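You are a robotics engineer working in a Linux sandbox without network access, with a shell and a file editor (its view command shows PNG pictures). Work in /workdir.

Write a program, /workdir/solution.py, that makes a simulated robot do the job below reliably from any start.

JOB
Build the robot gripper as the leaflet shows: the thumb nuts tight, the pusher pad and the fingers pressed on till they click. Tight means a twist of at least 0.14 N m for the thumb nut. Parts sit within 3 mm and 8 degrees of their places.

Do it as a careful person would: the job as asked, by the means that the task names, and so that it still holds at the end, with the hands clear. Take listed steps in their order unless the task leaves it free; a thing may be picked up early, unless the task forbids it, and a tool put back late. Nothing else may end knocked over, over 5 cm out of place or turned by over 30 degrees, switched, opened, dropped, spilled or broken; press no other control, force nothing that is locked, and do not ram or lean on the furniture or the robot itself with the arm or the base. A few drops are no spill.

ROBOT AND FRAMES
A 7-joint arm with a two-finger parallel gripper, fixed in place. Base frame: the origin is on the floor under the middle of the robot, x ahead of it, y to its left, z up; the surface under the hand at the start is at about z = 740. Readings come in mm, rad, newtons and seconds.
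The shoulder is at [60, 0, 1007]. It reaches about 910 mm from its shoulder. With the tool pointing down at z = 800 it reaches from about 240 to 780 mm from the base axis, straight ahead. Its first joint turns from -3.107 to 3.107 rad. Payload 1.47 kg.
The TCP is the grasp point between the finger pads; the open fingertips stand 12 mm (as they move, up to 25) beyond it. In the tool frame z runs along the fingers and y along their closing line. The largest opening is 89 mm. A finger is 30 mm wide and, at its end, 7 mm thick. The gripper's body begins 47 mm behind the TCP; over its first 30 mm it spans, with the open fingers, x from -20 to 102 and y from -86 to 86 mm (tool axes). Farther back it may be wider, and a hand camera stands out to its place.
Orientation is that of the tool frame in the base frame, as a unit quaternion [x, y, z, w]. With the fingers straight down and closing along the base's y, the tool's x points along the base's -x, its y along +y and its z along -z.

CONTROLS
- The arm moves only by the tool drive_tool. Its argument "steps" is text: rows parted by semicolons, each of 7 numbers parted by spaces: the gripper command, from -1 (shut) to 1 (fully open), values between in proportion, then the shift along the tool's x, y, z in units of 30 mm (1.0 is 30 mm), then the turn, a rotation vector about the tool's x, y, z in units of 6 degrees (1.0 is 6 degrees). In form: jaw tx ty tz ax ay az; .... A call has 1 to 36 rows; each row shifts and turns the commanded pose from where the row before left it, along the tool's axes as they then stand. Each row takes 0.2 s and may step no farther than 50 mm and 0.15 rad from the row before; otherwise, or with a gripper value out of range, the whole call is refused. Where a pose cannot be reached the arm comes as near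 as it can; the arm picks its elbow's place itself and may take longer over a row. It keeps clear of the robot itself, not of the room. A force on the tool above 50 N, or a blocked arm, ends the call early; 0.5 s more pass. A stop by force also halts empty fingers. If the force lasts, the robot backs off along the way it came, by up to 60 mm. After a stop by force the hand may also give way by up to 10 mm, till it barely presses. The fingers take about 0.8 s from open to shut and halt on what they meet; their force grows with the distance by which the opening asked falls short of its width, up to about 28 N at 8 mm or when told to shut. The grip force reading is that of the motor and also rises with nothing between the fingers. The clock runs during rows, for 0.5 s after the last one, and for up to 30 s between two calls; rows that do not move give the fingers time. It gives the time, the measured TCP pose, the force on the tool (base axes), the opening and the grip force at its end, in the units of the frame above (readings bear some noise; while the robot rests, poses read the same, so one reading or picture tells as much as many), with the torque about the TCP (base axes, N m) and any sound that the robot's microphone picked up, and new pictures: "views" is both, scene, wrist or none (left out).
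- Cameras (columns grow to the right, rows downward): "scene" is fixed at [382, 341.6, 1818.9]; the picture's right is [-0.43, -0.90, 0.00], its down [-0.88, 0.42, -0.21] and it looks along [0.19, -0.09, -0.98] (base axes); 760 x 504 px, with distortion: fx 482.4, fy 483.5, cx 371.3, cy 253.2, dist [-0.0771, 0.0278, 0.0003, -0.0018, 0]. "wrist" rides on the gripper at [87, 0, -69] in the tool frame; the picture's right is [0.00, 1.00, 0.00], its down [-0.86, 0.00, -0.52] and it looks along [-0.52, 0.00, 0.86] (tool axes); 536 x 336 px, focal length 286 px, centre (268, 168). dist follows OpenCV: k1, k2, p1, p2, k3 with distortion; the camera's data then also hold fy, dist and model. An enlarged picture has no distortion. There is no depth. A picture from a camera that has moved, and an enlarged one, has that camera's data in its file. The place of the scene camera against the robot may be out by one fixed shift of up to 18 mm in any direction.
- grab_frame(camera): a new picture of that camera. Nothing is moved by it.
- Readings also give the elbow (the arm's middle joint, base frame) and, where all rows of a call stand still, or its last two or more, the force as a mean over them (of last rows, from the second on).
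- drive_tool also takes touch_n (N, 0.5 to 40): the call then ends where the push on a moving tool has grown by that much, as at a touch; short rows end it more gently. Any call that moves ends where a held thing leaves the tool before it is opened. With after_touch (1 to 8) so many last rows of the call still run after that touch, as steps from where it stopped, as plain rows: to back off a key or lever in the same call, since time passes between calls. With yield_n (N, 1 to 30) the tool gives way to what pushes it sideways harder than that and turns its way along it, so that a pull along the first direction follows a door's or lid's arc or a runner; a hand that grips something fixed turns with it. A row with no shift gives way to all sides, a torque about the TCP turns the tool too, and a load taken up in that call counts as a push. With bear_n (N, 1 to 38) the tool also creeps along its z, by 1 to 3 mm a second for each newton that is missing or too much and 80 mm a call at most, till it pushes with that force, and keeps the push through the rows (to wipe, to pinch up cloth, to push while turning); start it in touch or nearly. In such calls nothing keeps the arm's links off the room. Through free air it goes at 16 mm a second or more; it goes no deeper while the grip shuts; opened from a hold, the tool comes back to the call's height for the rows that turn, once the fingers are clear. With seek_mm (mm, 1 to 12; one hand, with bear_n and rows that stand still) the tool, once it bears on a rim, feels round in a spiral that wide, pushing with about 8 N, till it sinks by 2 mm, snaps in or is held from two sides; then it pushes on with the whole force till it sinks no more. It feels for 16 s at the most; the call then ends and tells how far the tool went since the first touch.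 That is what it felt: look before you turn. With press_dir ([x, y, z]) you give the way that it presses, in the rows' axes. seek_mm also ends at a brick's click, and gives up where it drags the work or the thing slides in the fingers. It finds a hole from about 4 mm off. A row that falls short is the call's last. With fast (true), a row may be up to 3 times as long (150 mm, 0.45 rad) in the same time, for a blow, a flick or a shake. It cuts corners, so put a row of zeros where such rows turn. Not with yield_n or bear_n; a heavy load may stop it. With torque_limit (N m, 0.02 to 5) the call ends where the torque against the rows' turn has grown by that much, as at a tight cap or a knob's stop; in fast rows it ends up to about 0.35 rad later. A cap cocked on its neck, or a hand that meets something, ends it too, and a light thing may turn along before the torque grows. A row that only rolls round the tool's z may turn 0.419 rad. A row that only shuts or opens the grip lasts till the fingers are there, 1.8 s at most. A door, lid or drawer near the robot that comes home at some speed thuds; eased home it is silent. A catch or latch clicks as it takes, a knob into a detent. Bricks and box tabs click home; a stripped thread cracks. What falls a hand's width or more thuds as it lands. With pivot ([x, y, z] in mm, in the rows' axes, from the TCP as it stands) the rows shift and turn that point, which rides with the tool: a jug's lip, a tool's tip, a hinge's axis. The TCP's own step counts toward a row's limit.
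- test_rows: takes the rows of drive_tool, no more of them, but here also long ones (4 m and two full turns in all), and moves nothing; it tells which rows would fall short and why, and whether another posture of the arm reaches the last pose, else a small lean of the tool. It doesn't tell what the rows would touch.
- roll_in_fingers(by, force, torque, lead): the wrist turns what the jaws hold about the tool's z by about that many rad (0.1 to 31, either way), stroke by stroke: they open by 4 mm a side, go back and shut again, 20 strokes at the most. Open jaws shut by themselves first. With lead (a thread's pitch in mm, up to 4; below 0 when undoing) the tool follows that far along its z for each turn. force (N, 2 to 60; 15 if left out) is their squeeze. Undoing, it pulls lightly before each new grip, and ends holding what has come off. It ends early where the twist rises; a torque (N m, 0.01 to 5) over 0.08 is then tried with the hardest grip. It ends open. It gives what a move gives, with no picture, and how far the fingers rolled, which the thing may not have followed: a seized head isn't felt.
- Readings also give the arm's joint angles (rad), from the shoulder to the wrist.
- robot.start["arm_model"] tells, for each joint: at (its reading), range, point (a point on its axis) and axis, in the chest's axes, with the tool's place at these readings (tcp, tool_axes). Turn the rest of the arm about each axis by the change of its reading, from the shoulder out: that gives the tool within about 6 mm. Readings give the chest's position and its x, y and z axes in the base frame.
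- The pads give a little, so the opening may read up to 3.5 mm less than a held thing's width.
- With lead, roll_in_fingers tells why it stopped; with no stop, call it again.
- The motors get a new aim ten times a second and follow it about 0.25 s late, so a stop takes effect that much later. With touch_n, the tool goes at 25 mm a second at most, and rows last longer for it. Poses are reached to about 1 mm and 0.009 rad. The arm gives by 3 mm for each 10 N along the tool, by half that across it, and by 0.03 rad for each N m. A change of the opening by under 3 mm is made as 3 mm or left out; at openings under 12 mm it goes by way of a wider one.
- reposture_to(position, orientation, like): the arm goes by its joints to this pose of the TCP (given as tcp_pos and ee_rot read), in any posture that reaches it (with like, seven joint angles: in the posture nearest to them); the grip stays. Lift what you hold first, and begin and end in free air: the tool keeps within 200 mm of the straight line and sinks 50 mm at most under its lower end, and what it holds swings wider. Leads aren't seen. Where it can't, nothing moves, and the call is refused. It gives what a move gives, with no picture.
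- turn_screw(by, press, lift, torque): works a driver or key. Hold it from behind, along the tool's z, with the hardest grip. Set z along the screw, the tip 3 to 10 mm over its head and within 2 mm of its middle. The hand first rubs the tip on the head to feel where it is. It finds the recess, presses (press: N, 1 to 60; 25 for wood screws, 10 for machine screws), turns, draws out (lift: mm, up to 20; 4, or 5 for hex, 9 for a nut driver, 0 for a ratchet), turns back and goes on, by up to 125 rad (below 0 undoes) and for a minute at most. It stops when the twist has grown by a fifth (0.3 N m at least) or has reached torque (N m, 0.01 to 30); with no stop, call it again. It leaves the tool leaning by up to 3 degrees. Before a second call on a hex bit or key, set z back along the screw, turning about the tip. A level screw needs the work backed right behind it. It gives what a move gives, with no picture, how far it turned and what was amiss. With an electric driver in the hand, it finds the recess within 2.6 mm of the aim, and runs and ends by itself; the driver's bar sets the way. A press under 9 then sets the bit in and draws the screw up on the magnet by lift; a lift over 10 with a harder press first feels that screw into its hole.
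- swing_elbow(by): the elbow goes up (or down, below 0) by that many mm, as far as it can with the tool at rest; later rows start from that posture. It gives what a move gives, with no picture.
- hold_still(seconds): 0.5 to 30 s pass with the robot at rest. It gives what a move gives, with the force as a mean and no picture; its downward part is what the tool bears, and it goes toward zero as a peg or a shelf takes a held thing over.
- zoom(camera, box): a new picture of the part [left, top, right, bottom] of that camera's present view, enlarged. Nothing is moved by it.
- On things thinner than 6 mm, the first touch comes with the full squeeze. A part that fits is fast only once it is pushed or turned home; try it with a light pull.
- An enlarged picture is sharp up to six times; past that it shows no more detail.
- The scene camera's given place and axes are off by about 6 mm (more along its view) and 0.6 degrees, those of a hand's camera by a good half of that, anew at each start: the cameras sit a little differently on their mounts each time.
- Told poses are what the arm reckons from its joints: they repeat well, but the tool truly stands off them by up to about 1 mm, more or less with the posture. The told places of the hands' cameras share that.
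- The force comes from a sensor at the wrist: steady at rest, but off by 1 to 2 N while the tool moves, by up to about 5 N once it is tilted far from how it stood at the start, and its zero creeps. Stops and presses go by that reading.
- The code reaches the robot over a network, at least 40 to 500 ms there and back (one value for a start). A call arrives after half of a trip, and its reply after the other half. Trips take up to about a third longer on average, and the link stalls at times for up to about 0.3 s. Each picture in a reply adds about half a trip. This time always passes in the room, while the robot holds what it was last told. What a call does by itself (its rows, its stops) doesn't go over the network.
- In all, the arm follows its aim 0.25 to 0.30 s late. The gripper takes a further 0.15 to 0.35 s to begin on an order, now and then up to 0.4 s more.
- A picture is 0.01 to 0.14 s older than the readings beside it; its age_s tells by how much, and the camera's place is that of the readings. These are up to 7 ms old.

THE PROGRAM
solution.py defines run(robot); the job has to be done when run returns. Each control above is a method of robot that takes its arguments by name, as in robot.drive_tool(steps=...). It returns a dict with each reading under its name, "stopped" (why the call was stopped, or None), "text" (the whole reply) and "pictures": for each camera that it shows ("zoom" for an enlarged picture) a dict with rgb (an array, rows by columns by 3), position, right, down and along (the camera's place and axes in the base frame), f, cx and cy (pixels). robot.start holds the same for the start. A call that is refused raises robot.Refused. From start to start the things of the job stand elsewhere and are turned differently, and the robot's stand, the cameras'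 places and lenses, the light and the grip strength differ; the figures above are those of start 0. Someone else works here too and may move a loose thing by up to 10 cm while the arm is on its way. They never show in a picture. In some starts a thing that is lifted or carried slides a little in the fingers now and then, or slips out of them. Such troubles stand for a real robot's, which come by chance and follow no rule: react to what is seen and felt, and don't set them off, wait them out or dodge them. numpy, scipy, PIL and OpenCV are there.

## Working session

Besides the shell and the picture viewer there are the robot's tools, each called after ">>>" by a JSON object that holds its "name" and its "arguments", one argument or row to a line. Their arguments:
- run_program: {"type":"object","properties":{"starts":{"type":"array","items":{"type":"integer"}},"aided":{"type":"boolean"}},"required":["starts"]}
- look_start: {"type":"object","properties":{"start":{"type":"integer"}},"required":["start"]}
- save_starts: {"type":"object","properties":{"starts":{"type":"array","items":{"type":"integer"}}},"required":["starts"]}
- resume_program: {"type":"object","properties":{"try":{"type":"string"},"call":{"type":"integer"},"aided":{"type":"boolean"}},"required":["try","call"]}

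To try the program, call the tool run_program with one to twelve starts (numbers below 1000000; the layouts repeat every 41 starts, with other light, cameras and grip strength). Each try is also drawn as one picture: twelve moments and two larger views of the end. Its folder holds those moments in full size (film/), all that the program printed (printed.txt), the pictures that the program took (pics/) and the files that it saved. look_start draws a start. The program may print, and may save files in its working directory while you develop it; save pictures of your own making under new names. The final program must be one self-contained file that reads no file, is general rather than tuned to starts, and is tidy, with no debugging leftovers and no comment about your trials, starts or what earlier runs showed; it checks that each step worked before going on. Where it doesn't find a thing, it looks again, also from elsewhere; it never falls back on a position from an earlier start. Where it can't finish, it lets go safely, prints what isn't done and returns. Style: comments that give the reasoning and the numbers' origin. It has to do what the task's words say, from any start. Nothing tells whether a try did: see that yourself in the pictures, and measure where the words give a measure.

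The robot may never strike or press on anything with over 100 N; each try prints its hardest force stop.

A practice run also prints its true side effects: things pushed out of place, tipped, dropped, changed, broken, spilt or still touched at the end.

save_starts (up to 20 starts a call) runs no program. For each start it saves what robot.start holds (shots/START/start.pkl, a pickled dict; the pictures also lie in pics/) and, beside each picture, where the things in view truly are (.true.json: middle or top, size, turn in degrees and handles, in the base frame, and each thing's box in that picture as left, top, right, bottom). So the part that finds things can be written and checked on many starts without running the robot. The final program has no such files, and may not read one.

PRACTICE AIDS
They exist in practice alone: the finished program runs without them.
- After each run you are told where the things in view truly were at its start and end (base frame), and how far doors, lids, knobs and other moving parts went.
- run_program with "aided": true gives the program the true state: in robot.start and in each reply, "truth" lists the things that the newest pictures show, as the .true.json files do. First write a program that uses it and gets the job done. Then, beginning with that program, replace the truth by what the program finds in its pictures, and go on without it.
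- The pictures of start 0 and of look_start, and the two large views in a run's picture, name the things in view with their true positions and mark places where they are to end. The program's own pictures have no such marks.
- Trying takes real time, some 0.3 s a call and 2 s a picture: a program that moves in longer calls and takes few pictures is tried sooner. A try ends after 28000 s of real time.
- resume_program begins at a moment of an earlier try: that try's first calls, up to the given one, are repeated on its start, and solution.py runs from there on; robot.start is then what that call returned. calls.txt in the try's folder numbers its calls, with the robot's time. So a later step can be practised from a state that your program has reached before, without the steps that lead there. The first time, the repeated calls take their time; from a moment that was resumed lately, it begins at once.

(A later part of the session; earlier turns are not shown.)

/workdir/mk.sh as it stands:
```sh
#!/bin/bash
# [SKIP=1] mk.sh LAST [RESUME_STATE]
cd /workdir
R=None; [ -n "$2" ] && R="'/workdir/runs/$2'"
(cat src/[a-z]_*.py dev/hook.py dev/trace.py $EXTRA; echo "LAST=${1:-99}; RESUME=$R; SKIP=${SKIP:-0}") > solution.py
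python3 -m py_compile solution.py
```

```bash
cd /workdir && cat src/b_vision.py src/c_arm.py
```

```text
# -------------------------------------------------------------------- vision

Match = namedtuple("Match", "points normals pixels weights")
Sighting = namedtuple("Sighting", "pose support")
QUARTER_TURN = np.array([[0.0, 1.0], [-1.0, 0.0]])


def best_of(sightings):
    return max(sightings, key=lambda s: s.support)


def doubled(directions):
    """Unit vectors at twice the angle: equal for an edge from dark to light and from light to dark."""
    x, y = directions[..., 0], directions[..., 1]
    return np.stack([x * x - y * y, 2 * x * y], -1) / np.maximum(x * x + y * y, 1e-12)[..., None]


def edge_field(image, blur):
    """For each pixel the doubled direction of the colour gradient, of length 1 on any clear edge."""
    gx, gy = (cv2.Sobel(image, cv2.CV_32F, *d, scale=1 / 8) for d in ((1, 0), (0, 1)))
    xx, yy, xy = (gx * gx).sum(2), (gy * gy).sum(2), (gx * gy).sum(2)
    field = np.dstack([xx - yy, 2 * xy]) / (xx + yy + 6.0 ** 2)[..., None]
    return cv2.GaussianBlur(field, (0, 0), blur)


def sample(image, pixels):
    pixels = pixels.astype(np.float32)
    return cv2.remap(image, pixels[..., 0], pixels[..., 1], cv2.INTER_LINEAR, borderMode=cv2.BORDER_REPLICATE)


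def solve(matches, cameras, sigma, x, scale):
    """Robust least squares: the x for which cameras(x), a list of (view, camera <- thing), lay the
    matched points on their edges. sigma is the spread expected of x; 0 holds a value fixed."""
    def residuals(x):
        return np.concatenate([((view.project(apply(T, m.points)) - m.pixels) * m.normals).sum(1)
                               for m, (view, T) in zip(matches, cameras(x))])

    x, sigma = np.array(x, float), np.array(sigma, float)
    free = np.flatnonzero(sigma)
    r = residuals(x)
    J = np.array([(residuals(x + 1e-3 * np.eye(len(x))[i]) - r) / 1e-3 for i in free]).T
    strength, step = np.concatenate([m.weights for m in matches]), np.zeros(len(free))
    for _ in range(6):
        w = strength / (1 + ((r + J @ step) / scale) ** 2) ** 2
        step = -np.linalg.solve(J.T @ (J * w[:, None]) + np.diag(sigma[free] ** -2),
                                J.T @ (w * r) + x[free] / sigma[free] ** 2)
    x[free] += step
    return x


class View:
    """One picture of the hand camera."""

    def __init__(self, picture, correction):
        self.rgb, self.f = picture["rgb"], picture["f"]
        self.centre = np.array([picture["cx"], picture["cy"]]) - 0.5
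        self.size = np.array(self.rgb.shape[1::-1])
        self.told = np.eye(4)
        self.told[:3, :3] = Rotation.from_matrix(
            np.column_stack([picture["right"], picture["down"], picture["along"]])).as_matrix()
        self.told[:3, 3] = picture["position"]
        self.camera = self.told @ correction
        self.screens = []       # (shape, pose) of what may stand in front of the thing looked for
        # The square root makes edges in the shade count like those in the light.
        self.image = cv2.GaussianBlur(16 * np.sqrt(self.rgb.astype(np.float32) + 8), (0, 0), 0.8)

    @cached_property
    def roughness(self):
        return edge_field(self.image, 1.5)

    def project(self, in_camera):
        return self.centre + self.f * in_camera[..., :2] / np.maximum(in_camera[..., 2:], 1.0)

    def pixels(self, points):
        return self.project(apply(inv(self.camera), points))

    def scale(self, T):
        """Pixels per mm at T."""
        return self.f / max((inv(self.camera) @ T)[2, 3], 1.0)

    def sees(self, points, screens=()):
        uv = self.pixels(points)
        ok = (uv > 3).all(1) & (uv < self.size - 4).all(1)
        for shape, T in [*self.screens, *screens]:
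            ok &= ~shape.hides(apply(inv(T), points), (inv(T) @ self.camera)[:3, 3], 0.5)
        return ok

    def edges(self, shape, T, screens=()):
        """The shape's visible edge points, their pixels and the edges' normals in the picture."""
        eye = (inv(T) @ self.camera)[:3, 3]
        points, tangents = shape.outline(eye)
        ok = ~shape.hides(points, eye, -0.25) & self.sees(apply(T, points), screens)
        points, tangents = points[ok], tangents[ok]
        uv = self.pixels(apply(T, points))
        normals = (self.pixels(apply(T, points + 0.01 * tangents)) - uv) @ QUARTER_TURN
        return points, uv, normals / np.maximum(norm(normals, axis=1), 1e-9)[:, None]

    def match(self, shape, T, reach, screens=()):
        """Looks across each edge of the shape, up to reach pixels, for the edge in the picture."""
        points, uv, normals = self.edges(shape, T, screens)
        if len(points) < 12:
            return None
        t = span(reach + 1.5, 0.5)
        across = uv[:, None] + t[:, None] * normals[:, None]
        profile = sum(sample(self.image, across + k * (normals @ QUARTER_TURN)[:, None]) for k in (-1.5, 0, 1.5)) / 3
        slope, t = norm(profile[:, 2:] - profile[:, :-2], axis=2), t[2:-2]
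        before, here, after = slope[:, :-2], slope[:, 1:-1], slope[:, 2:]
        merit = ((here >= before) & (here > after)) * np.minimum(here, 25) * np.exp(-0.5 * (t / (0.6 * reach)) ** 2)
        best = np.arange(len(points)), merit.argmax(1)
        found = merit[best] > 0
        bend = np.minimum(before[best] - 2 * here[best] + after[best], -1e-6)
        offset = t[best[1]] + found * 0.25 * (before[best] - after[best]) / bend
        return Match(points, normals, uv + offset[:, None] * normals, found * np.clip((here[best] - 2) / 8, 0, 1))

    def support(self, shape, T, screens=()):
        """The share of the shape's visible edges that the picture shows where they should be."""
        slack = max(0.8, 0.3 * self.scale(T))
        m = self.match(shape, T, 2 * slack, screens)
        if m is None:
            return 0.0
        return float(np.mean(m.weights * (norm(self.pixels(apply(T, m.points)) - m.pixels, axis=1) < slack)))

    def fit(self, shape, T, sigma, reach=1.5, screens=(), axes=None):
        """Refines a pose that is right to about reach mm. sigma: see solve; in those axes, or the thing's own."""
        axes = T if axes is None else axes
        x, into, rest = np.zeros(6), inv(self.camera) @ axes, inv(axes) @ T
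        for share in (1, 0.7, 0.5, 0.3, 0.2, 0.2):
            pixels = max(2.0, share * reach * self.scale(T))
            m = self.match(shape, axes @ nudge(x) @ rest, pixels, screens)
            if m is None:
                return Sighting(T, 0.0)
            x = solve([m], lambda x: [(self, into @ nudge(x) @ rest)], sigma, x, max(0.6, pixels / 3))
        T = axes @ nudge(x) @ rest
        return Sighting(T, self.support(shape, T, screens))

    def scan(self, shape, T, trials, step, screens=(), axes=None):
        """Of the trial nudges of T (step mm apart), the one that lays most of the shape on edges."""
        axes = T if axes is None else axes
        points, _, normals = self.edges(shape, T, screens)
        if len(points) < 12:
            return T
        some = slice(None, None, 1 + len(points) // 200)
        points, normals = apply(inv(axes) @ T, points[some]), normals[some]
        field = edge_field(self.image, max(0.7, 0.5 * step * self.scale(T)))
        turned = Rotation.from_rotvec(trials[:, 3:], degrees=True).as_matrix() @ points.T
        uv = self.project(apply(inv(self.camera) @ axes, turned.transpose(0, 2, 1) + trials[:, None, :3]))
        return axes @ nudge(trials[(sample(field, uv) * doubled(normals)).sum((1, 2)).argmax()]) @ inv(axes) @ T

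    def locate(self, kind, shape, T, reach, sigma, screens=()):
        """Finds an upright thing that is within reach mm of T and turned so far that its rim moves as much."""
        step = max(0.5, reach / 8)
        turns = span(reach, 1.5 * step) * np.degrees(1 / min(kind.radius, 62)) / 2 if kind.period else 0
        T = self.scan(shape, T, grid(span(reach, step), span(reach, step), 0, 0, 0, turns), step, screens)
        return self.fit(shape, T, np.multiply(sigma, (1, 1, 1, 1, 1, bool(kind.period))), 1.5 * step + sigma[2], screens)

    def colour_fits(self, kind, T):
        spots = apply(T, kind.spots)
        spots = spots[self.sees(spots)]
        if len(spots) < 3:
            return False
        rgb = np.median(sample(self.rgb, self.pixels(spots)[None])[0], 0).astype(np.float32)
        hue, saturation, value = cv2.cvtColor(rgb[None, None] / 255, cv2.COLOR_RGB2HSV)[0, 0]
        if kind.hue is None:
            return saturation < 0.33
        glare = value > 0.9 and saturation < 0.3     # a top that mirrors the lamp loses its colour
        return glare or saturation > 0.12 and (hue - kind.hue[0]) % 360 < kind.hue[1] - kind.hue[0]

    def clutter(self, kind, T, tool):
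        """The share of the ground under the open fingers at tool that shows edges: a neighbour may stand there."""
        side = kind.width / 2 + np.arange(3, 18)
        spots = apply(tool, grid(span(17, 1), np.r_[-side, side], 24))
        spots[:, 2] = T[2, 3] + 5
        spots = spots[self.sees(spots, [(kind.shape, T)]) & (norm(spots[:, :2] - T[:2, 3], axis=1) > kind.radius + 3)]
        if not len(spots):
            return 0.0
        return np.mean(norm(sample(self.roughness, self.pixels(spots)[None])[0], axis=1) > 0.25)

    def search(self, kind, shape, z, most=4):
        """Sightings of a thing that stands upright on the level z, anywhere in the picture.

        The picture is redrawn as from straight above at the height of each of the shape's level rims;
        there the rims look the same wherever the thing stands, so they can be found by correlation."""
        cell = 1.25 if kind.radius < 40 else 2.0
        corners = np.c_[(grid((0, 1), (0, 1)) * self.size - self.centre) / self.f, np.ones(4)] @ self.camera[:3, :3].T
        drop = self.camera[2, 3] - z
        ground = self.camera[:2, 3] + corners[:, :2] * (drop / np.maximum(-corners[:, 2], 0.55))[:, None]
        xs, ys = (np.arange(ground[:, i].min(), ground[:, i].max(), cell) for i in (0, 1))
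        plane = np.dstack(np.meshgrid(xs, ys))
        rims = ((np.abs(shape.tangents[:, 2]) < 0.01) & (shape.points[:, 2] > 6.5)
                & ~shape.hides(shape.points, np.array([0, 0, 1e4]), -0.25))
        heights = np.round(shape.points[:, 2] / 2)
        yaws = np.arange(0, kind.period, np.degrees(2.4 * cell / min(kind.radius, 62))) if kind.period else [0.0]
        half = int(norm(shape.points[rims, :2], axis=1).max() / cell) + 2
        image = cv2.GaussianBlur(self.image, (0, 0), max(0.3, 0.35 * cell * self.f / drop))
        scores = np.zeros((len(yaws), *plane.shape[:2]), np.float32)
        for height in np.unique(heights[rims]):
            layer = rims & (heights == height)
            uv = self.pixels(np.dstack([plane, np.full(plane.shape[:2], z + shape.points[layer, 2].mean())]))
            field = edge_field(sample(image, uv), 0.6) * ((uv > 2) & (uv < self.size - 3)).all(2)[..., None]
            channels = cv2.split(field.astype(np.float32))
            for score, yaw in zip(scores, yaws):
                turn = pose(yaw=yaw)
                column, row = np.round(apply(turn, shape.points[layer])[:, :2] / cell + half).astype(int).T
                kernel = np.zeros((2 * half + 1, 2 * half + 1, 2), np.float32)
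                np.add.at(kernel, (row, column), -doubled(apply(turn, shape.tangents[layer])))
                for channel, weights in zip(channels, cv2.split(kernel)):
                    score += cv2.filter2D(channel, -1, weights, borderType=cv2.BORDER_CONSTANT) / rims.sum()
        best = scores.max(0)
        peaks = np.argwhere((best == cv2.dilate(best, np.ones((half, half), np.uint8))) & (best > 0.15))
        found = []
        for row, column in sorted(peaks, key=lambda p: -best[tuple(p)])[:12]:
            T = pose((*plane[row, column], z), yaws[scores[:, row, column].argmax()])
            if len(found) < most and self.colour_fits(kind, T):
                found.append(best_of(self.fit(shape, W, (2, 2, 0.5, 0, 0, 4 * bool(kind.period)), 2 * cell)
                                     for W in kind.look_alikes(T)))
        return found


# ----------------------------------------------------------------------- arm

SHOULDER = np.array([60.0, 0.0, 1007.0])
FULLY_OPEN = 89.0


class Setback(Exception):
    """Something didn't work out; the step is begun again from what can be seen."""


def hand(p, heading, lean=0.0):
    """Tool pose with the fingers down and the camera on the side of heading; lean swings the tips that way."""
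    return pose(p, heading, -lean, 180)


def heading_of(T):
    return np.degrees(np.arctan2(T[0, 1], -T[1, 1]))


def bearing(T):
    """Direction of a pose from the shoulder. With this as its heading the last joint is in mid-range."""
    return np.degrees(np.arctan2(T[1, 3] - SHOULDER[1], T[0, 3] - SHOULDER[0]))


def wrist_turn(T):
    return wrap(heading_of(T) - bearing(T))


def in_reach(T):
    """From the arm's model: the wrist lies 247 mm behind the TCP and 76 mm off the tool's axis, at
    most 649 mm from the shoulder; the last joint turns 175 degrees each way. Both get a margin."""
    d = T[:3, 3] - 247 * T[:3, 2] - SHOULDER
    along = d @ T[:3, 2]
    return np.hypot(along, norm(d - along * T[:3, 2]) - 76) < 634 and abs(wrist_turn(T)) < 166


class Arm:
    """Motion by absolute poses, and the camera that rides on the hand."""

    def __init__(self, robot):
        self.robot, self.reading = robot, robot.start
        self.jaw = 1.0
        self.aim = self.at          # the commanded pose, which isn't told and so has to be tracked
        self.load = None            # the kind of part in the fingers
        self.clicked = False
        self.correction = np.eye(4)     # from the camera's told pose to its true one
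        self.picture = robot.start["pictures"]["wrist"]
        self.mounts = [inv(self.at) @ View(self.picture, self.correction).told]

    @property
    def at(self):
        T = np.eye(4)
        T[:3, :3] = Rotation.from_quat(self.reading["ee_rot"]).as_matrix()
        T[:3, 3] = self.reading["tcp_pos"]
        return T

    @property
    def opening(self):
        return self.reading["gripper_width"]

    @property
    def mount(self):
        """Tool <- camera as told; the median over all pictures, as each reading is rounded."""
        first = self.mounts[0]
        return first @ nudge(np.median([twist(inv(first) @ M) for M in self.mounts], 0))

    def call(self, control, **arguments):
        """Any control that moves; listens, and notices when a held part is gone."""
        try:
            self.reading = control(**arguments)
        except self.robot.Refused as refusal:
            raise Setback(f"the robot refused a move ({refusal})") from refusal
        self.clicked |= bool(re.search(r"heard:.*(snap|click)", self.reading["text"]))
        if self.load and not self.grips(self.load):
            kind, self.load, self.aim = self.load, None, self.at
            raise Setback(f"the {kind.name} slipped out of the fingers")
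        return self.reading["stopped"]

    def grips(self, kind):
        """The opening reads up to 3.5 mm less than the held width."""
        return abs(self.opening - kind.width + 1) < 3.5

    def drive(self, poses, **options):
        """One row for each pose. Returns whether the call ran to its end."""
        for i in range(0, len(poses), 36):
            chunk = poses[i:i + 36]
            rows = [[self.jaw, *(twist(inv(A) @ B) / (30, 30, 30, 6, 6, 6))] for A, B in zip([self.aim, *chunk], chunk)]
            steps = "; ".join(" ".join(f"{v:.5f}" for v in row) for row in rows)
            if self.call(self.robot.drive_tool, steps=steps, **options):
                self.aim = self.at
                return False
            self.aim = chunk[-1]
        if not options:
            # In free air the arm settles within 0.3 mm of its aim, so a lasting miss is an error of the tracking.
            self.aim = self.aim @ nudge(0.7 * twist(inv(self.aim) @ self.at))
        return True

    def path(self, start, goal, step):
        """Poses along the straight line; the hand turns the way that keeps the last joint in range."""
        h0, h1 = (bearing(T) + wrist_turn(T) for T in (start, goal))
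        level = pose(yaw=-h0) @ start
        tilt = twist(inv(level) @ pose(yaw=-h1) @ goal)[3:]
        shift = goal[:3, 3] - start[:3, 3]
        n = int(max(norm(shift) / step, (abs(h1 - h0) + norm(tilt)) / 7.5)) + 1
        poses = []
        for t in np.arange(1, n + 1) / n:
            T = pose(yaw=h0 + t * (h1 - h0)) @ level @ nudge(np.r_[0, 0, 0, t * tilt])
            T[:3, 3] = start[:3, 3] + t * shift
            poses.append(T)
        return poses

    def go(self, *goals, step=35.0, **options):
        """Through the goals; two still rows at the end let the arm settle."""
        poses = []
        for goal in goals:
            poses += self.path(poses[-1] if poses else self.aim, goal, step)
        return self.drive(poses + [poses[-1]] * 2, **options)

    def set_opening(self, opening):
        self.jaw = float(np.clip(2 * opening / FULLY_OPEN - 1, -1, 1))

    def grip(self, opening):
        self.set_opening(opening)
        self.drive([self.aim])

    def unwind(self, T):
        """To T with the elbow up and the forearm unrolled, where the joints have most room."""
        like = [np.radians(bearing(T)), 0.0, 0.0, 1.8, 0.0, 1.2, -np.radians(wrist_turn(T))]
        self.call(self.robot.reposture_to, position=T[:3, 3].tolist(), like=like,
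                  orientation=Rotation.from_matrix(T[:3, :3]).as_quat().tolist())
        self.aim = self.at

    def photo(self, box):
        view = View(self.robot.zoom(camera="wrist", box=[float(v) for v in box])["pictures"]["zoom"], self.correction)
        self.mounts.append(inv(self.at) @ view.told)
        view.tool = view.told @ inv(self.mount)
        view.screens.append((hand_shape(self.load.width if self.load else self.opening), view.tool))
        return view

    def photo_of(self, points, margin):
        """A picture enlarged (six times at most) so far that the points fill it, with margin mm to spare."""
        whole = View(self.picture, self.correction)
        seen = apply(inv(self.at @ self.mount @ self.correction), points)
        uv, spare = whole.project(seen), margin * whole.f / seen[:, 2].mean()
        low, high = uv.min(0) - spare, uv.max(0) + spare
        size = whole.size * np.clip(((high - low) / whole.size).max(), 1 / 6, 1)
        corner = np.clip((low + high - size) / 2, 0, whole.size - size)
        return self.photo([*corner, *(corner + size)])
```

```bash
cd /workdir && cat src/d_job.py
```

```text
# ----------------------------------------------------------------------- job

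@dataclass(eq=False)
class Step:
    kind: Kind
    host: Kind              # what it goes on ...
    host_place: np.ndarray  # ... and where that is in the body's frame
    seat: np.ndarray        # the part's place in the host's frame
    # Heights above the seat:
    lead_in: float          # where it can first touch something
    guided: float           # below this it has found its way in, and may be pushed firmly
    rest: float             # where it is let go
    done: bool = False

    @property
    def place(self):
        return self.host_place @ self.seat


def leaflet():
    """The leaflet's steps in its order. The spring and the cover are let go early, and drop the rest of
    the way, because the fingertips would meet the bore's rim and the jaws' ribs."""
    thirds = [pose(yaw=yaw) for yaw in (0, 120, 240)]
    piston = Step(PISTON, BODY, pose(), pose((0, 0, 26)), 38, 20, 0)
    jaws = [Step(JAW, BODY, pose(), third @ pose((35.9, 0, 48)), 16, 13, 0) for third in thirds]
    fingers = [Step(FINGER, JAW, jaw.place, pose((5, 0, 30)), 8, 7, 1.5) for jaw in jaws]
    return [Step(SPRING, BODY, pose(), pose((0, 0, 24)), 40, 0, 17), piston, *jaws,
            Step(COVER, BODY, pose(), pose((0, 0, 64)), 34, 0, 4.5),
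            *(Step(NUT, STUD, third @ pose((-45, 0, 64)), pose((0, 0, 8)), 9, 0, 6) for third in thirds),
            Step(PAD, PISTON, piston.place, pose((0, 0, 63)), 9, 7, 1.5), *fingers,
            *(Step(SLEEVE, FINGER, finger.place, pose((-7, 0, 16.1)), 21, 18, 0) for finger in fingers)]


# The survey: (radius from the shoulder, bearings) of tiles of about 380 x 240 mm that overlap by a third.
TILES = ((430, (42, 6, -30)), (575, (-32, -7, 19, 45)), (715, (42, 19, -4, -27)))
TILE_BOX = (100, 0, 436, 210)       # the part of the picture above the open fingers
BOARD = 20.0
PLAY = 9.0      # the fingers open by this much more than a part's width: clear of it, but not into its neighbours
# Where a part doesn't go in it is tried this far aside (tool x, y). The fits leave 0.4 to 0.9 mm of play,
# and the pictures tell less along the tool's x, which the camera sees at a slant.
SIDE_STEPS = ((0, 0), (0.9, 0), (-0.9, 0), (0, 0.6), (0, -0.6), (0.9, 0.6), (-0.9, -0.6), (0.9, -0.6), (-0.9, 0.6))


class Job:
    def __init__(self, robot):
        self.robot, self.arm = robot, Arm(robot)
        self.steps = leaflet()
        self.table = 740.0
        self.body = None
        self.calibrated = False
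        self.tiles, self.leads, self.emptied = [], {}, []
        self.held = self.origin = None      # the held part in the tool's frame, and where it stood

    # ---- finding

    def overlook(self, radius, azimuth):
        self.arm.go(hand(SHOULDER + apply(pose(yaw=azimuth), (min(radius, 720) - 58, 0, 58)), azimuth, 20))

    def survey(self, shift=0):
        self.rise(1000)
        self.arm.unwind(hand(SHOULDER + apply(pose(yaw=20), (380, 0, 58)), 20, 20))
        self.arm.set_opening(FULLY_OPEN)
        self.tiles, self.leads, self.emptied = [], {}, []
        for radius, azimuths in TILES:
            for azimuth in azimuths:
                self.overlook(radius - 6 * abs(shift), azimuth + shift)
                self.tiles.append(self.arm.photo(TILE_BOX))

    def shape_of(self, kind):
        return self.assembly() if kind is BODY else kind.shape

    def sightings(self, kind, level):
        """Those of the last survey, one for each place. The sure ones come first, and of them the nearest
        to the body, so that a part isn't carried over its fellows."""
        if (kind, level) not in self.leads:
            found = [s for tile in self.tiles for s in tile.search(kind, self.shape_of(kind), self.table + level)]
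            found = [s for s in found if s.support > 0.4 and s is best_of(o for o in found if apart(o.pose, s.pose) < 15)]
            self.leads[kind, level] = sorted(found, key=lambda s: (
                max(0.65 - s.support, 0), -s.support if kind is BODY else apart(s.pose, self.body)))
        return self.leads[kind, level]

    def examine(self, kind, T, margin):
        view = self.arm.photo_of(kind.box(T), margin)
        sigma = (3, 3, 0 if self.calibrated else 0.7, 0, 0, 5)
        return view, best_of(view.locate(kind, self.shape_of(kind), W, 8, sigma) for W in kind.look_alikes(T))

    def candidates(self, kind):
        for shift in (None, 0, 10, -10):
            if shift is not None:
                self.survey(shift)
            tried = []
            for level in (0,) if kind is BODY else (BOARD, 0):
                for T, support in self.sightings(kind, level):
                    if any(apart(T, E) < 15 for E in tried + self.emptied):
                        continue
                    if kind is not BODY and apart(T, self.body) < 70:
                        continue
                    tried.append(T)
                    T = raised(T, self.table + level - T[2, 3])
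                    if support < 0.65:
                        self.rise(1000)
                        self.arm.set_opening(FULLY_OPEN)
                        self.overlook(apart(T, pose(SHOULDER)), bearing(T))
                        T, support = self.examine(kind, T, 12)[1]
                    if support > 0.38:
                        yield T

    def rise(self, z):
        if self.arm.aim[2, 3] < z - 1:
            T = self.arm.aim
            self.arm.go(T @ pose((0, 0, (z - T[2, 3]) / T[2, 2])))

    def calibrate(self, body):
        arm, views, matches = self.arm, [], []
        x = np.zeros(12)
        for turn, lean in ((0, 30), (0, 0), (110, 0), (-110, 0)):
            now = body @ nudge(x[6:])
            T = hand(apply(now, (0, 0, 64)), bearing(body) + turn, lean) @ pose((5, 0, -105))
            arm.go(T)
            view = arm.photo_of(apply(now, around(62, 64)), 12)
            seen = view.locate(BODY, BODY.shape, now, 12, (10, 10, 6, 0, 0, 5))
            seen = view.fit(BODY.shape, seen.pose, (3, 3, 3, 1, 1, 1))
            if seen.support < 0.5:
                raise Setback("the body isn't where it was seen")
            views.append(view)
            matches.append(view.match(BODY.shape, seen.pose, 2.5))
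            for scale in (50, 10, 2, 0.7, 0.5):
                x = solve(matches, lambda x: [(v, inv(v.told @ nudge(x[:6])) @ body @ nudge(x[6:])) for v in views],
                          (3, 3, 6, 0.4, 0.4, 0.4, 10, 10, 1.5, 0.1, 0.1, 5), x, scale)
            arm.correction = nudge(x[:6])
        body = body @ nudge(x[6:])
        for view in views:
            view.camera = view.told @ arm.correction
            if view.support(BODY.shape, body) < 0.2:
                arm.correction = np.eye(4)
                raise Setback("the body was moved between two views")
        self.body, self.table, self.calibrated = pose(body[:3, 3], yaw_of(body)), body[2, 3], True
        self.leads = {}
        for tile in self.tiles:
            tile.camera = tile.told @ arm.correction

    def find_body(self):
        for T in self.candidates(BODY):
            try:
                if not self.calibrated:
                    return self.calibrate(T)
                self.body = T
                self.stand_over(raised(T, 64))
                return self.see_assembly()
            except Setback:
                self.body = None
        raise Setback("the body wasn't found")

    # ---- the assembly so far

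    def assembly(self):
        shape = Shape().include(BODY.shape, pose())
        for step in self.steps:
            if step.done and step.kind is not SPRING:
                shape.include(fitted_cover_shape() if step.kind is COVER else step.kind.shape, step.place)
        return shape

    def top(self):
        return self.table + max([BODY.height] + [s.place[2, 3] + s.kind.height for s in self.steps if s.done])

    def stand_over(self, T):
        """With open, empty fingers above a place on the assembly, from where it is seen well."""
        self.arm.set_opening(60)
        self.travel(hand((*T[:2, 3], max(self.top() + 60, T[2, 3] + 90)), bearing(T)))

    def see_assembly(self):
        view = self.arm.photo_of(apply(self.body, around(62, 66)), 3)
        body = pose((*self.body[:2, 3], self.table), yaw_of(self.body))
        seen = view.locate(BODY, self.assembly(), body, 5, (2, 2, 0.3, 0, 0, 2), self.in_the_way())
        if seen.support < 0.3:
            self.body = None
            raise Setback("the body isn't where it was")
        self.body = seen.pose

    def in_the_way(self):
        return [(self.arm.load.shape, self.arm.at @ self.held)] if self.arm.load else []

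    def see_on_assembly(self, kind, T, sigma):
        view = self.arm.photo_of(kind.box(T), 5)
        others = [(s.kind.shape, self.body @ s.place) for s in self.steps if s.done and s.kind not in (kind, SPRING)]
        if kind is not STUD:
            others.append((BODY.shape, self.body))
        return view.locate(kind, kind.shape, T, 3, sigma, self.in_the_way() + others)

    def seat_of(self, step):
        """The step's seat as the pictures show it now: the hosts have play, so each is looked at itself."""
        self.see_assembly()
        host = self.body @ step.host_place
        if step.host is not BODY:
            seen = self.see_on_assembly(step.host, host, (1, 1, 0.3, 0, 0, 1))
            if seen.support > 0.4:
                host = seen.pose
        return host @ step.seat

    def sits(self, kind, T, slack=3):
        """Whether the part is seen at T; the job allows 3 mm and 8 degrees."""
        seen = self.see_on_assembly(kind, T, (1 if kind is JAW else 0.5, 0.5, 2, 0, 0, 2))
        off = twist(inv(T) @ seen.pose)
        return seen.support > 0.45 and norm(off[:2]) < 3.5 and abs(off[2]) < slack and abs(off[5]) < 5

    # ---- taking a part

    def plan(self, step, T, view=None):
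        """(tool pose at the part, the part's pose in the tool, its turn on the seat), with the least lean,
        room for the fingers if a view is given, and the least turn of the wrist."""
        kind, seat = step.kind, self.body @ step.place
        for lean in np.arange(0, 41, 5):
            options = []
            for side, tilt in grid((0, 180), (lean, -lean) if kind.period == 360 else lean):
                shift = -7 * np.clip(tilt / 10, -1, 1)
                height = max(kind.tips, kind.floor + (15 - abs(shift)) * np.sin(np.radians(lean)))
                grip = (hand((kind.middle, 0, height), side + 90 * (kind is COVER), tilt)
                        @ pose((-shift, 0, -tip_reach(kind.width))))
                turns = [pose(yaw=yaw) for yaw in np.arange(0, 360, kind.period or 360)]
                turn = min(turns, key=lambda turn: abs(wrist_turn(seat @ turn @ grip)))
                place = seat @ turn @ grip
                if kind.period:
                    picks = [T @ turn @ grip for turn in turns]
                else:
                    picks = [pose(T[:3, 3], bearing(T) - side + yaw) @ grip for yaw in span(90, 30)]
                for pick in picks:
                    if all(map(in_reach, (pick, raised(pick, 30), place, raised(place, 80)))):
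                        cost = max(abs(wrist_turn(pick)), abs(wrist_turn(place))) + 0.1 * abs(wrist_turn(pick))
                        if view and not kind.period and kind is not PISTON:
                            cost += 2000 * max(0.0, view.clutter(kind, T, pick) - 0.04)
                        options.append((cost, pick, inv(grip), turn))
            if options:
                return min(options, key=lambda option: option[0])[1:]
        return None

    def travel(self, goal, floor=None):
        """To the goal, the way there with the TCP no lower than floor: the fingertips 20 mm over the assembly."""
        floor = floor or self.top() + 45

        def lifted(T):
            return T @ pose((0, 0, (floor - T[2, 3]) / T[2, 2] if T[2, 3] < floor else 0))
        self.arm.go(lifted(self.arm.aim), lifted(goal), goal)

    def fetch(self, step):
        """Finds the step's part and lifts it. Returns how it is to be turned on its seat."""
        kind, arm = step.kind, self.arm
        for T in self.candidates(kind):
            plan = self.plan(step, T)
            if plan is None:
                continue
            arm.set_opening(kind.width + PLAY)
            self.travel(plan[0] @ pose((0, 0, -70)))
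            self.emptied.append(T)
            view, (T, support) = self.examine(kind, T, 12 if kind.period else 24)
            plan = self.plan(step, T, view)
            if support < 0.38 or plan is None:
                raise Setback(f"the {kind.name} isn't where it was seen")
            pick, held, turn = plan
            if abs(wrist_turn(pick) - wrist_turn(arm.aim)) > 20:
                arm.go(pick @ pose((0, 0, -70)))
            if arm.go(pick @ pose((0, 0, -30)), pick, step=10, touch_n=5):
                arm.grip(0)
                if arm.grips(kind):
                    arm.load, self.origin = kind, pick @ held
                    # The pads centre and square the part; the rest of the arm's miss stays in the grip.
                    self.held = nudge(twist(inv(arm.at) @ pick) * (1, 0, 1, 0, 1, 0)) @ held
                    arm.go(raised(pick, 30), step=15)
                    return turn
                arm.grip(kind.width + PLAY)
            arm.go(pick @ pose((0, 0, -70)))
            raise Setback(f"the fingers didn't get the {kind.name}")
        raise Missing(f"no {kind.name} was found")

    def let_go(self):
        arm, kind = self.arm, self.arm.load
        arm.go(arm.at)      # takes the load off, so that the hand doesn't spring forward
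        arm.load = None
        arm.grip(kind.width + (3 if kind is COVER else PLAY))   # beside the cover's boss stand the jaws' pins
        arm.go(raised(arm.aim, 25), step=12)

    def put_back(self):
        """Stands the held part where it came from."""
        goal = self.origin @ inv(self.held)
        self.travel(raised(goal, 15), self.top() + 25 + goal[2, 3] - self.origin[2, 3])
        self.sink(raised(goal, -3), 5, 2)
        self.let_go()

    # ---- putting it on

    def see_held(self, doubt):
        """Measures how the part lies in the fingers. Between the pads it can only slide and swing, and a
        round one turn. One picture tells depth to about 1 mm only, so unless there is doubt a shift is
        put down to the likeliest cause, a slide along the fingers."""
        kind = self.arm.load
        view = self.arm.photo_of(kind.box(self.arm.at @ self.held), 8)
        T, pads, turns = view.tool @ self.held, view.tool @ pose((0, 0, 15)), kind is COVER

        def look(T, trials, sigma):
            T = view.scan(kind.shape, T, trials, 0.6, axes=pads)
            return view.fit(kind.shape, T, sigma, 1.2, axes=pads)

        seen = look(T, grid(0, span(0.6, 0.6), np.arange(-1.2, 8, 0.4), 0, 0, span(6 * turns, 0.5)),
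                    (0.08, 0.3, 0.25, 0, 0.2, turns))
        if doubt or seen.support < 0.45:
            slides = grid(span(6, 0.6), 0, np.arange(-4.2, 9, 0.6), 0, 0, span(6 * turns, 1))
            other = best_of(look(pads @ pose(pitch=swing) @ inv(pads) @ T, slides, (1, 0.3, 1, 0, 1, turns))
                            for swing in span(24, 3))
            if other.support > seen.support + (0 if doubt else 0.15):
                seen = other
        if seen.support < 0.25:
            raise Setback(f"the {kind.name} isn't seen in the fingers")
        self.held = inv(view.tool) @ seen.pose

    def sink(self, goal, force, row):
        """Straight to the goal in rows of that length, or till the push has grown by force."""
        return self.arm.drive(self.arm.path(self.arm.aim, goal, row) + [goal], touch_n=force)

    def insert(self, step, goal):
        """Lowers the held part towards the tool pose goal. Returns whether it went in."""
        arm = self.arm
        # Aiming 3.5 mm too deep makes a light push, by the arm's give. Not where the fingertips are what would touch.
        deepest = step.rest - (0 if step.kind in (SPRING, COVER) else 3.5)
        for side_step in SIDE_STEPS:
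            aim = pose(apply(pose(yaw=heading_of(goal)), (*side_step, 0))) @ goal
            arm.go(raised(aim, step.lead_in + 8), raised(aim, step.lead_in + 3))
            # Gently at first: a part that stands on a rim swings in the fingers under about 10 N.
            self.sink(raised(aim, deepest), 6, 2)
            if step.rest + 1.2 < arm.at[2, 3] - aim[2, 3] < step.guided:
                self.sink(raised(aim, deepest - 3), 16, 2)
            if arm.at[2, 3] - aim[2, 3] < step.rest + 2.3:
                return True
            arm.go(raised(aim, step.lead_in + 8))
        return False

    def bring(self, step):
        """Fetches the part and leaves it on its seat, which is returned."""
        kind, arm = step.kind, self.arm
        turn = self.fetch(step)
        for doubt in (False, True, True):
            seat = self.body @ step.place @ turn
            hover = raised(seat, self.top() + 25 - seat[2, 3]) @ inv(self.held)
            if kind is COVER:       # held right above the body it would hide it
                hover = pose(apply(pose(yaw=heading_of(hover)), (-90, 0, 0))) @ hover
            self.travel(hover, hover[2, 3])
            self.see_held(doubt)
            seat = self.seat_of(step)
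            goal = seat @ turn @ inv(self.held)
            arm.go(raised(goal, self.top() + 25 - seat[2, 3]))
            if self.insert(step, goal):
                self.let_go()
                arm.set_opening(60)
                arm.go(raised(goal, 55))
                return seat
        raise Setback(f"the {kind.name} doesn't go in")

    # ---- making it fast

    def press_home(self, kind, T):
        """Presses on the part's top with shut fingers till it clicks."""
        arm = self.arm
        top = hand(apply(T, (-7 * (kind is FINGER), 0, kind.height + tip_reach(0))), heading_of(arm.aim))
        # A finger's post stands 7 mm off its middle and is 37 mm high: only a push that slants outwards
        # bears on both pins alike.
        slant = 0.15 * T[:3, 0] * (kind is FINGER)
        # The arm gives by 1 mm for about 1.6 N, so these depths make about 20 to 38 N. As it gives, the hand
        # would drift away from the shoulder by 0.3 mm for each mm, so it aims inwards by as much.
        way = apply(pose(yaw=bearing(top)), (-0.3, 0, -1)) + slant
        arm.set_opening(0)
        arm.go(raised(top, 30), raised(top, 3), step=8)
        for depth in (13, 17, 21, 24):
            if not arm.clicked:
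                unloaded = np.array(arm.reading["ft_force"])
                self.sink(pose(depth * way) @ top, 38, 1.5)
                force = np.array(arm.reading["ft_force"]) - unloaded
                if force[2] > 10:   # gives way to what was felt sideways, beyond the slant that is wanted
                    way[:2] += 0.75 * (force[:2] / force[2] + slant[:2])
                arm.go(raised(top, 3), step=6)
        arm.go(raised(top, 20))
        arm.set_opening(60)
        arm.go(raised(top, 45))
        if not arm.clicked:
            raise Setback(f"the {kind.name} didn't click")

    def tighten(self, T):
        """Turns the nut that stands at T down its 1 mm thread till the twist is 0.2 N m: 0.14 and a margin."""
        arm = self.arm
        grip = hand(apply(T, (0, 0, 5 + tip_reach(NUT.width))), bearing(T))
        arm.set_opening(NUT.width + PLAY)
        arm.go(raised(grip, 25))
        stopped = None
        if arm.go(grip, step=5, touch_n=5):
            for _ in range(5):      # a call makes about 17 rad, and the nut needs 38
                stopped = stopped or arm.call(self.robot.roll_in_fingers, by=31, force=15, torque=0.2, lead=1.0)
            arm.aim = arm.at
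        arm.set_opening(arm.opening)
        arm.go(raised(arm.aim, 60))
        arm.set_opening(60)
        arm.unwind(raised(grip, 55))
        if "torque asked" not in (stopped or ""):
            raise Setback(f"the {NUT.name} didn't get tight")

    def attempt(self, step, again):
        kind, seat = step.kind, None
        if self.body is None:
            self.find_body()
        # A nut stands 6 mm above its seat till it is turned.
        lift, slack = (4, 6) if kind is NUT else (0, 3)
        if again:       # the part may be on its seat already
            self.stand_over(self.body @ step.place)
            seat = self.seat_of(step)
        if seat is None or not self.sits(kind, raised(seat, lift), slack):
            self.arm.clicked = False
            seat = self.bring(step)
            if not self.sits(kind, raised(seat, lift), slack + 1.5 * (kind in (PAD, FINGER))):
                raise Setback(f"the {kind.name} isn't on its seat")
        if kind is NUT:
            self.tighten(raised(seat, 6))
        elif kind in (PAD, FINGER) and not self.arm.clicked:
            self.press_home(kind, seat)
        else:
            return
        if not self.sits(kind, seat):
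            raise Setback(f"the {kind.name} isn't home")

    def complete(self, step):
        for again in range(6):
            try:
                self.attempt(step, again)
                step.done = True
                return
            except Setback as setback:
                print(f"Setback: {setback}.")
                self.tiles, self.leads = [], {}     # things may have moved
                if self.arm.load:
                    with suppress(Setback):
                        self.put_back()
        raise Missing(f"the {step.kind.name} couldn't be fitted")


class Missing(Exception):
    """The job can't go on."""


def run(robot):
    job = Job(robot)
    try:
        for step in job.steps:
            job.complete(step)
    except Missing as reason:
        print(f"Stopped: {reason}. Not done:", ", ".join(s.kind.name for s in job.steps if not s.done))
    with suppress(Setback):
        job.rise(1000)
```

```bash
cd /workdir && cat dev/hook.py dev/trace.py dev/vl.py dev/x1.py mont.py
```

```text
# ---- dev hooks
import pickle, time
np.set_printoptions(precision=2,suppress=True,linewidth=200)
def draw(view,items,scale=1):
    im=cv2.resize(view.rgb,None,fx=scale,fy=scale,interpolation=cv2.INTER_CUBIC)
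    for k,it in enumerate(items):
        P,u,n=view.edges(*it)
        for p in u: cv2.circle(im,tuple(np.round(((p+.5)*scale-.5)*16).astype(int)),16,[(255,0,255),(0,255,0),(0,255,255)][k%3],-1,cv2.LINE_AA,4)
    return im
def save(ims,path,cols=2):
    h=max(i.shape[0] for i in ims);w=max(i.shape[1] for i in ims); m=np.zeros((h*((len(ims)+cols-1)//cols),w*cols,3),np.uint8)
    for k,i in enumerate(ims): m[k//cols*h:k//cols*h+i.shape[0],k%cols*w:k%cols*w+i.shape[1]]=i
    cv2.imwrite(path,m[...,::-1])
KINDS={'gripper body':BODY,'red spring':SPRING,'piston':PISTON,'base jaw':JAW,'gripper cover':COVER,'thumb nut':NUT,'pusher pad':PAD,'gripper finger':FINGER,'grip sleeve':SLEEVE}

# ---- dev tracing
import os
class Spy:
    def __init__(s,r,n0=0): s.r=r; s.start=r.start; s.Refused=r.Refused; s.n=n0; s.last=r.start; s.truth=r.start.get('truth')
    def __getattr__(s,name):
        f=getattr(s.r,name)
        def g(**k):
            s.n+=1
            o=f(**k)
            if o.get('truth'): s.truth=o['truth']; pickle.dump(o['truth'],open(f'truth{s.n:03d}.pkl','wb'))
            if 'tcp_pos' in o:
                opt={a:b for a,b in k.items() if a not in('steps','position','orientation','like')}
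                snd=[l for l in o['text'].split('\n') if 'sound' in l.lower() or 'hear' in l.lower() or 'click' in l.lower()]
                LOG(f"  #{s.n} {name[:5]} {k['steps'].count(';')+1 if 'steps' in k else ''} {opt or ''} t={o['clock']:.0f} p={np.array(o['tcp_pos'])} F={np.array(o['ft_force'])} w={o['gripper_width']} {(o['stopped'] or '').replace('the force on the tool changed by as much as was asked','TOUCH').split('; the commanded')[0]} {snd or ''}")
                if opt and set(opt)-{'touch_n'}: LOG('     TEXT',o['text'].split('chest axes')[-1].replace('\n',' | ')[90:600])
            return o
        return g
_log=open('trace.txt','w')
def LOG(*a): _print(*a,file=_log,flush=True)
_print=print
def print(*a): _print(f'#{SPY[0].n}',*a); LOG('!!!',*a)
T0=time.time(); _n=[0]; SPY=[None]
def keep(self,kind,shape,T,s,reach,sigma,screens):
    _n[0]+=1
    LOG(f"  v{_n[0]:03d} {kind.name} sup={s.support:.2f} at={s.pose[:3,3]} yaw={yaw_of(s.pose):.1f} d={twist(inv(T)@s.pose)} px/mm={self.scale(T):.1f}")
    im=draw(self,[(shape,s.pose,screens)]); cv2.putText(im,f'{_n[0]} {kind.name} {s.support:.2f}',(4,16),0,.55,(255,255,0),2)
    cv2.imwrite(f'v{_n[0]:03d}.jpg',im[...,::-1])
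    pickle.dump(dict(rgb=self.rgb,f=self.f,centre=self.centre,camera=self.camera,told=self.told,tool=getattr(self,'tool',None),kind=kind.name,T=T,pose=s.pose,reach=reach,sigma=sigma,shape=vars(shape),screens=[(vars(a),b) for a,b in [*self.screens,*screens]]),open(f'v{_n[0]:03d}.pkl','wb'))
_locate=View.locate
def locate(self,kind,shape,T,reach,sigma,screens=()):
    s=_locate(self,kind,shape,T,reach,sigma,screens); keep(self,kind,shape,T,s,reach,sigma,screens)
    return s
View.locate=locate
ALLK=[BODY,SPRING,PISTON,JAW,COVER,NUT,PAD,FINGER,SLEEVE]
def tile_dict(t): return dict(rgb=t.rgb,f=t.f,cx=t.centre[0]+.5,cy=t.centre[1]+.5,right=t.told[:3,0],down=t.told[:3,1],along=t.told[:3,2],position=t.told[:3,3])
SIMPLE=(int,float,bool,type(None),np.ndarray,np.floating)
def dump(job,i,name=None):
    a=job.arm
    st=dict(i=i,n=SPY[0].n,arm={k:v for k,v in vars(a).items() if k in('jaw','aim','correction','picture','mounts','clicked')},
      job={k:v for k,v in vars(job).items() if isinstance(v,SIMPLE) or k=='emptied'},
      tiles=[tile_dict(t) for t in job.tiles],done=[s.done for s in job.steps])
    pickle.dump(st,open(name or f'state{i:02d}.pkl','wb'))
_init=Job.__init__
def init(job,robot):
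    if not RESUME: return _init(job,robot)
    st=pickle.load(open(RESUME,'rb'))
    robot.start=dict(robot.start); robot.start['pictures']={'wrist':st['arm']['picture']}; robot.n=st['n']
    _init(job,robot); vars(job.arm).update(st['arm']); vars(job).update(st['job'])
    job.tiles=[View(t,job.arm.correction) for t in st['tiles']]
    for s,p in zip(job.steps,st['done']):
        s.done=p
        if p and SKIP and s.kind is NUT: s.seat=raised(s.seat,6)
Job.__init__=init
_complete=Job.complete
def complete(job,s):
    i=job.steps.index(s)
    if s.done or i>LAST: return
    dump(job,i); LOG(f'=== step {i} {s.kind.name} at call {SPY[0].n} real {int(time.time()-T0)}')
    _complete(job,s)
    if SKIP and s.kind is NUT: s.seat=raised(s.seat,6)
Job.complete=complete
_attempt=Job.attempt
def attempt(job,s,again):
    if again:
        dump(job,job.steps.index(s),f'retry{SPY[0].n:03d}.pkl'); LOG(f'=== retry at call {SPY[0].n}')
    if SKIP and s.kind is NUT:
        try: return _attempt(job,s,again)
        except Skip: return
    return _attempt(job,s,again)
Job.attempt=attempt
class Skip(Exception): pass
_tighten=Job.tighten
def tighten(job,T):
    if SKIP: raise Skip()
    return _tighten(job,T)
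Job.tighten=tighten
_see_held=Job.see_held
def see_held(job,doubt):
    h=job.held; k=job.arm.load; _see_held(job,doubt); v=LASTV[0]; T=v.tool@job.held
    keep(v,k,k.shape,v.tool@h,Sighting(T,v.support(k.shape,T)),0,None,[]); LOG('  held moved',job.held[:3,3]-h[:3,3],twist(job.held@inv(h))[3:])
LASTV=[None]; _photo=Arm.photo
def photo(a,box): LASTV[0]=_photo(a,box); return LASTV[0]
Arm.photo=photo
Job.see_held=see_held
_plan=Job.plan
def plan(job,step,T,view=None):
    p=_plan(job,step,T,view)
    if view and p: LOG(f'  plan wrist={wrist_turn(p[0]):.0f} lean={np.degrees(np.arccos(min(1,-p[0][2,2]))):.0f} clutter={view.clutter(step.kind,T,p[0]):.2f}')
    return p
Job.plan=plan
_cal=Job.calibrate
def cal(job,b):
    sup=View.support; out=[]
    def spy(v,*a): out.append(sup(v,*a)); return out[-1]
    View.support=spy
    try: _cal(job,b)
    finally: View.support=sup; LOG('cal',twist(job.arm.correction),job.table,np.array(out[-4:]))
Job.calibrate=cal
_run=run
def run(robot):
    SPY[0]=Spy(robot); _run(SPY[0]); LOG('END real',int(time.time()-T0))
import sys,glob
exec(open('/workdir/src/a_geometry.py').read()+open('/workdir/src/b_vision.py').read()+open('/workdir/src/c_arm.py').read()+open('/workdir/dev/hook.py').read())
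ALLK=[BODY,STUD,SPRING,PISTON,JAW,COVER,NUT,PAD,FINGER,SLEEVE]; BYNAME={k.name:k for k in ALLK}
def shp(d):
    s=Shape(); s.__dict__.update(d); return s
def loadv(f):
    d=pickle.load(open(f,'rb')); t=d['told']
    v=View(dict(rgb=d['rgb'],f=d['f'],cx=d['centre'][0]+.5,cy=d['centre'][1]+.5,right=t[:3,0],down=t[:3,1],along=t[:3,2],position=t[:3,3]),inv(t)@d['camera'])
    v.tool=d['tool']; v.screens=[(shp(a),b) for a,b in d['screens']]; v.d=d; v.kind=BYNAME[d['kind']]; v.shape=shp(d['shape'])
    return v

def run(robot):
    SPY[0]=Spy(robot); job=Job(SPY[0]); arm=job.arm; step=job.steps[11]
    job.body=job.body if job.body is not None else None
    seat=job.body@step.place
    job.stand_over(seat)
    s=job.see_on_assembly(FINGER,seat,(1,1,2,3,3,2)); T=pose((*s.pose[:2,3],seat[2,3]),yaw_of(s.pose)); print(twist(inv(seat)@s.pose))
    top = hand(apply(T, (-7, 0, 37 + tip_reach(0))), heading_of(arm.aim))
    way = apply(pose(yaw=bearing(top)), (-0.3, 0, -1))+0.15*T[:3,0]
    arm.set_opening(0); arm.go(raised(top, 30), raised(top, 5), step=8)
    for depth in (7,10,13,16.5,19):
        if not arm.clicked:
            job.sink(pose(depth * way) @ top, 40, 1.5); print(depth,arm.reading['ft_force'],arm.reading['ft_torque'],arm.at[:3,3]-top[:3,3],arm.clicked)
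            arm.go(raised(top, 3), step=6)
import sys
from PIL import Image
def mont(files,out,cols=2,scale=1.0):
    ims=[Image.open(f).convert('RGB') for f in files]
    W=int(max(i.size[0] for i in ims)*scale);H=int(max(i.size[1] for i in ims)*scale)
    rows=(len(ims)+cols-1)//cols
    m=Image.new('RGB',(W*cols,H*rows))
    for k,i in enumerate(ims):
        m.paste(i.resize((int(i.size[0]*scale),int(i.size[1]*scale)),Image.LANCZOS),((k%cols)*W,(k//cols)*H))
    m.save(out)
if __name__=='__main__':
    mont(sys.argv[4:],sys.argv[1],int(sys.argv[2]),float(sys.argv[3]))
```

```bash
cd /workdir && SKIP=1 ./mk.sh && tail -2 solution.py && cp -r src src_v019
```

```text
    SPY[0]=Spy(robot); _run(SPY[0]); LOG('END real',int(time.time()-T0))
LAST=99; RESUME=None; SKIP=1
```

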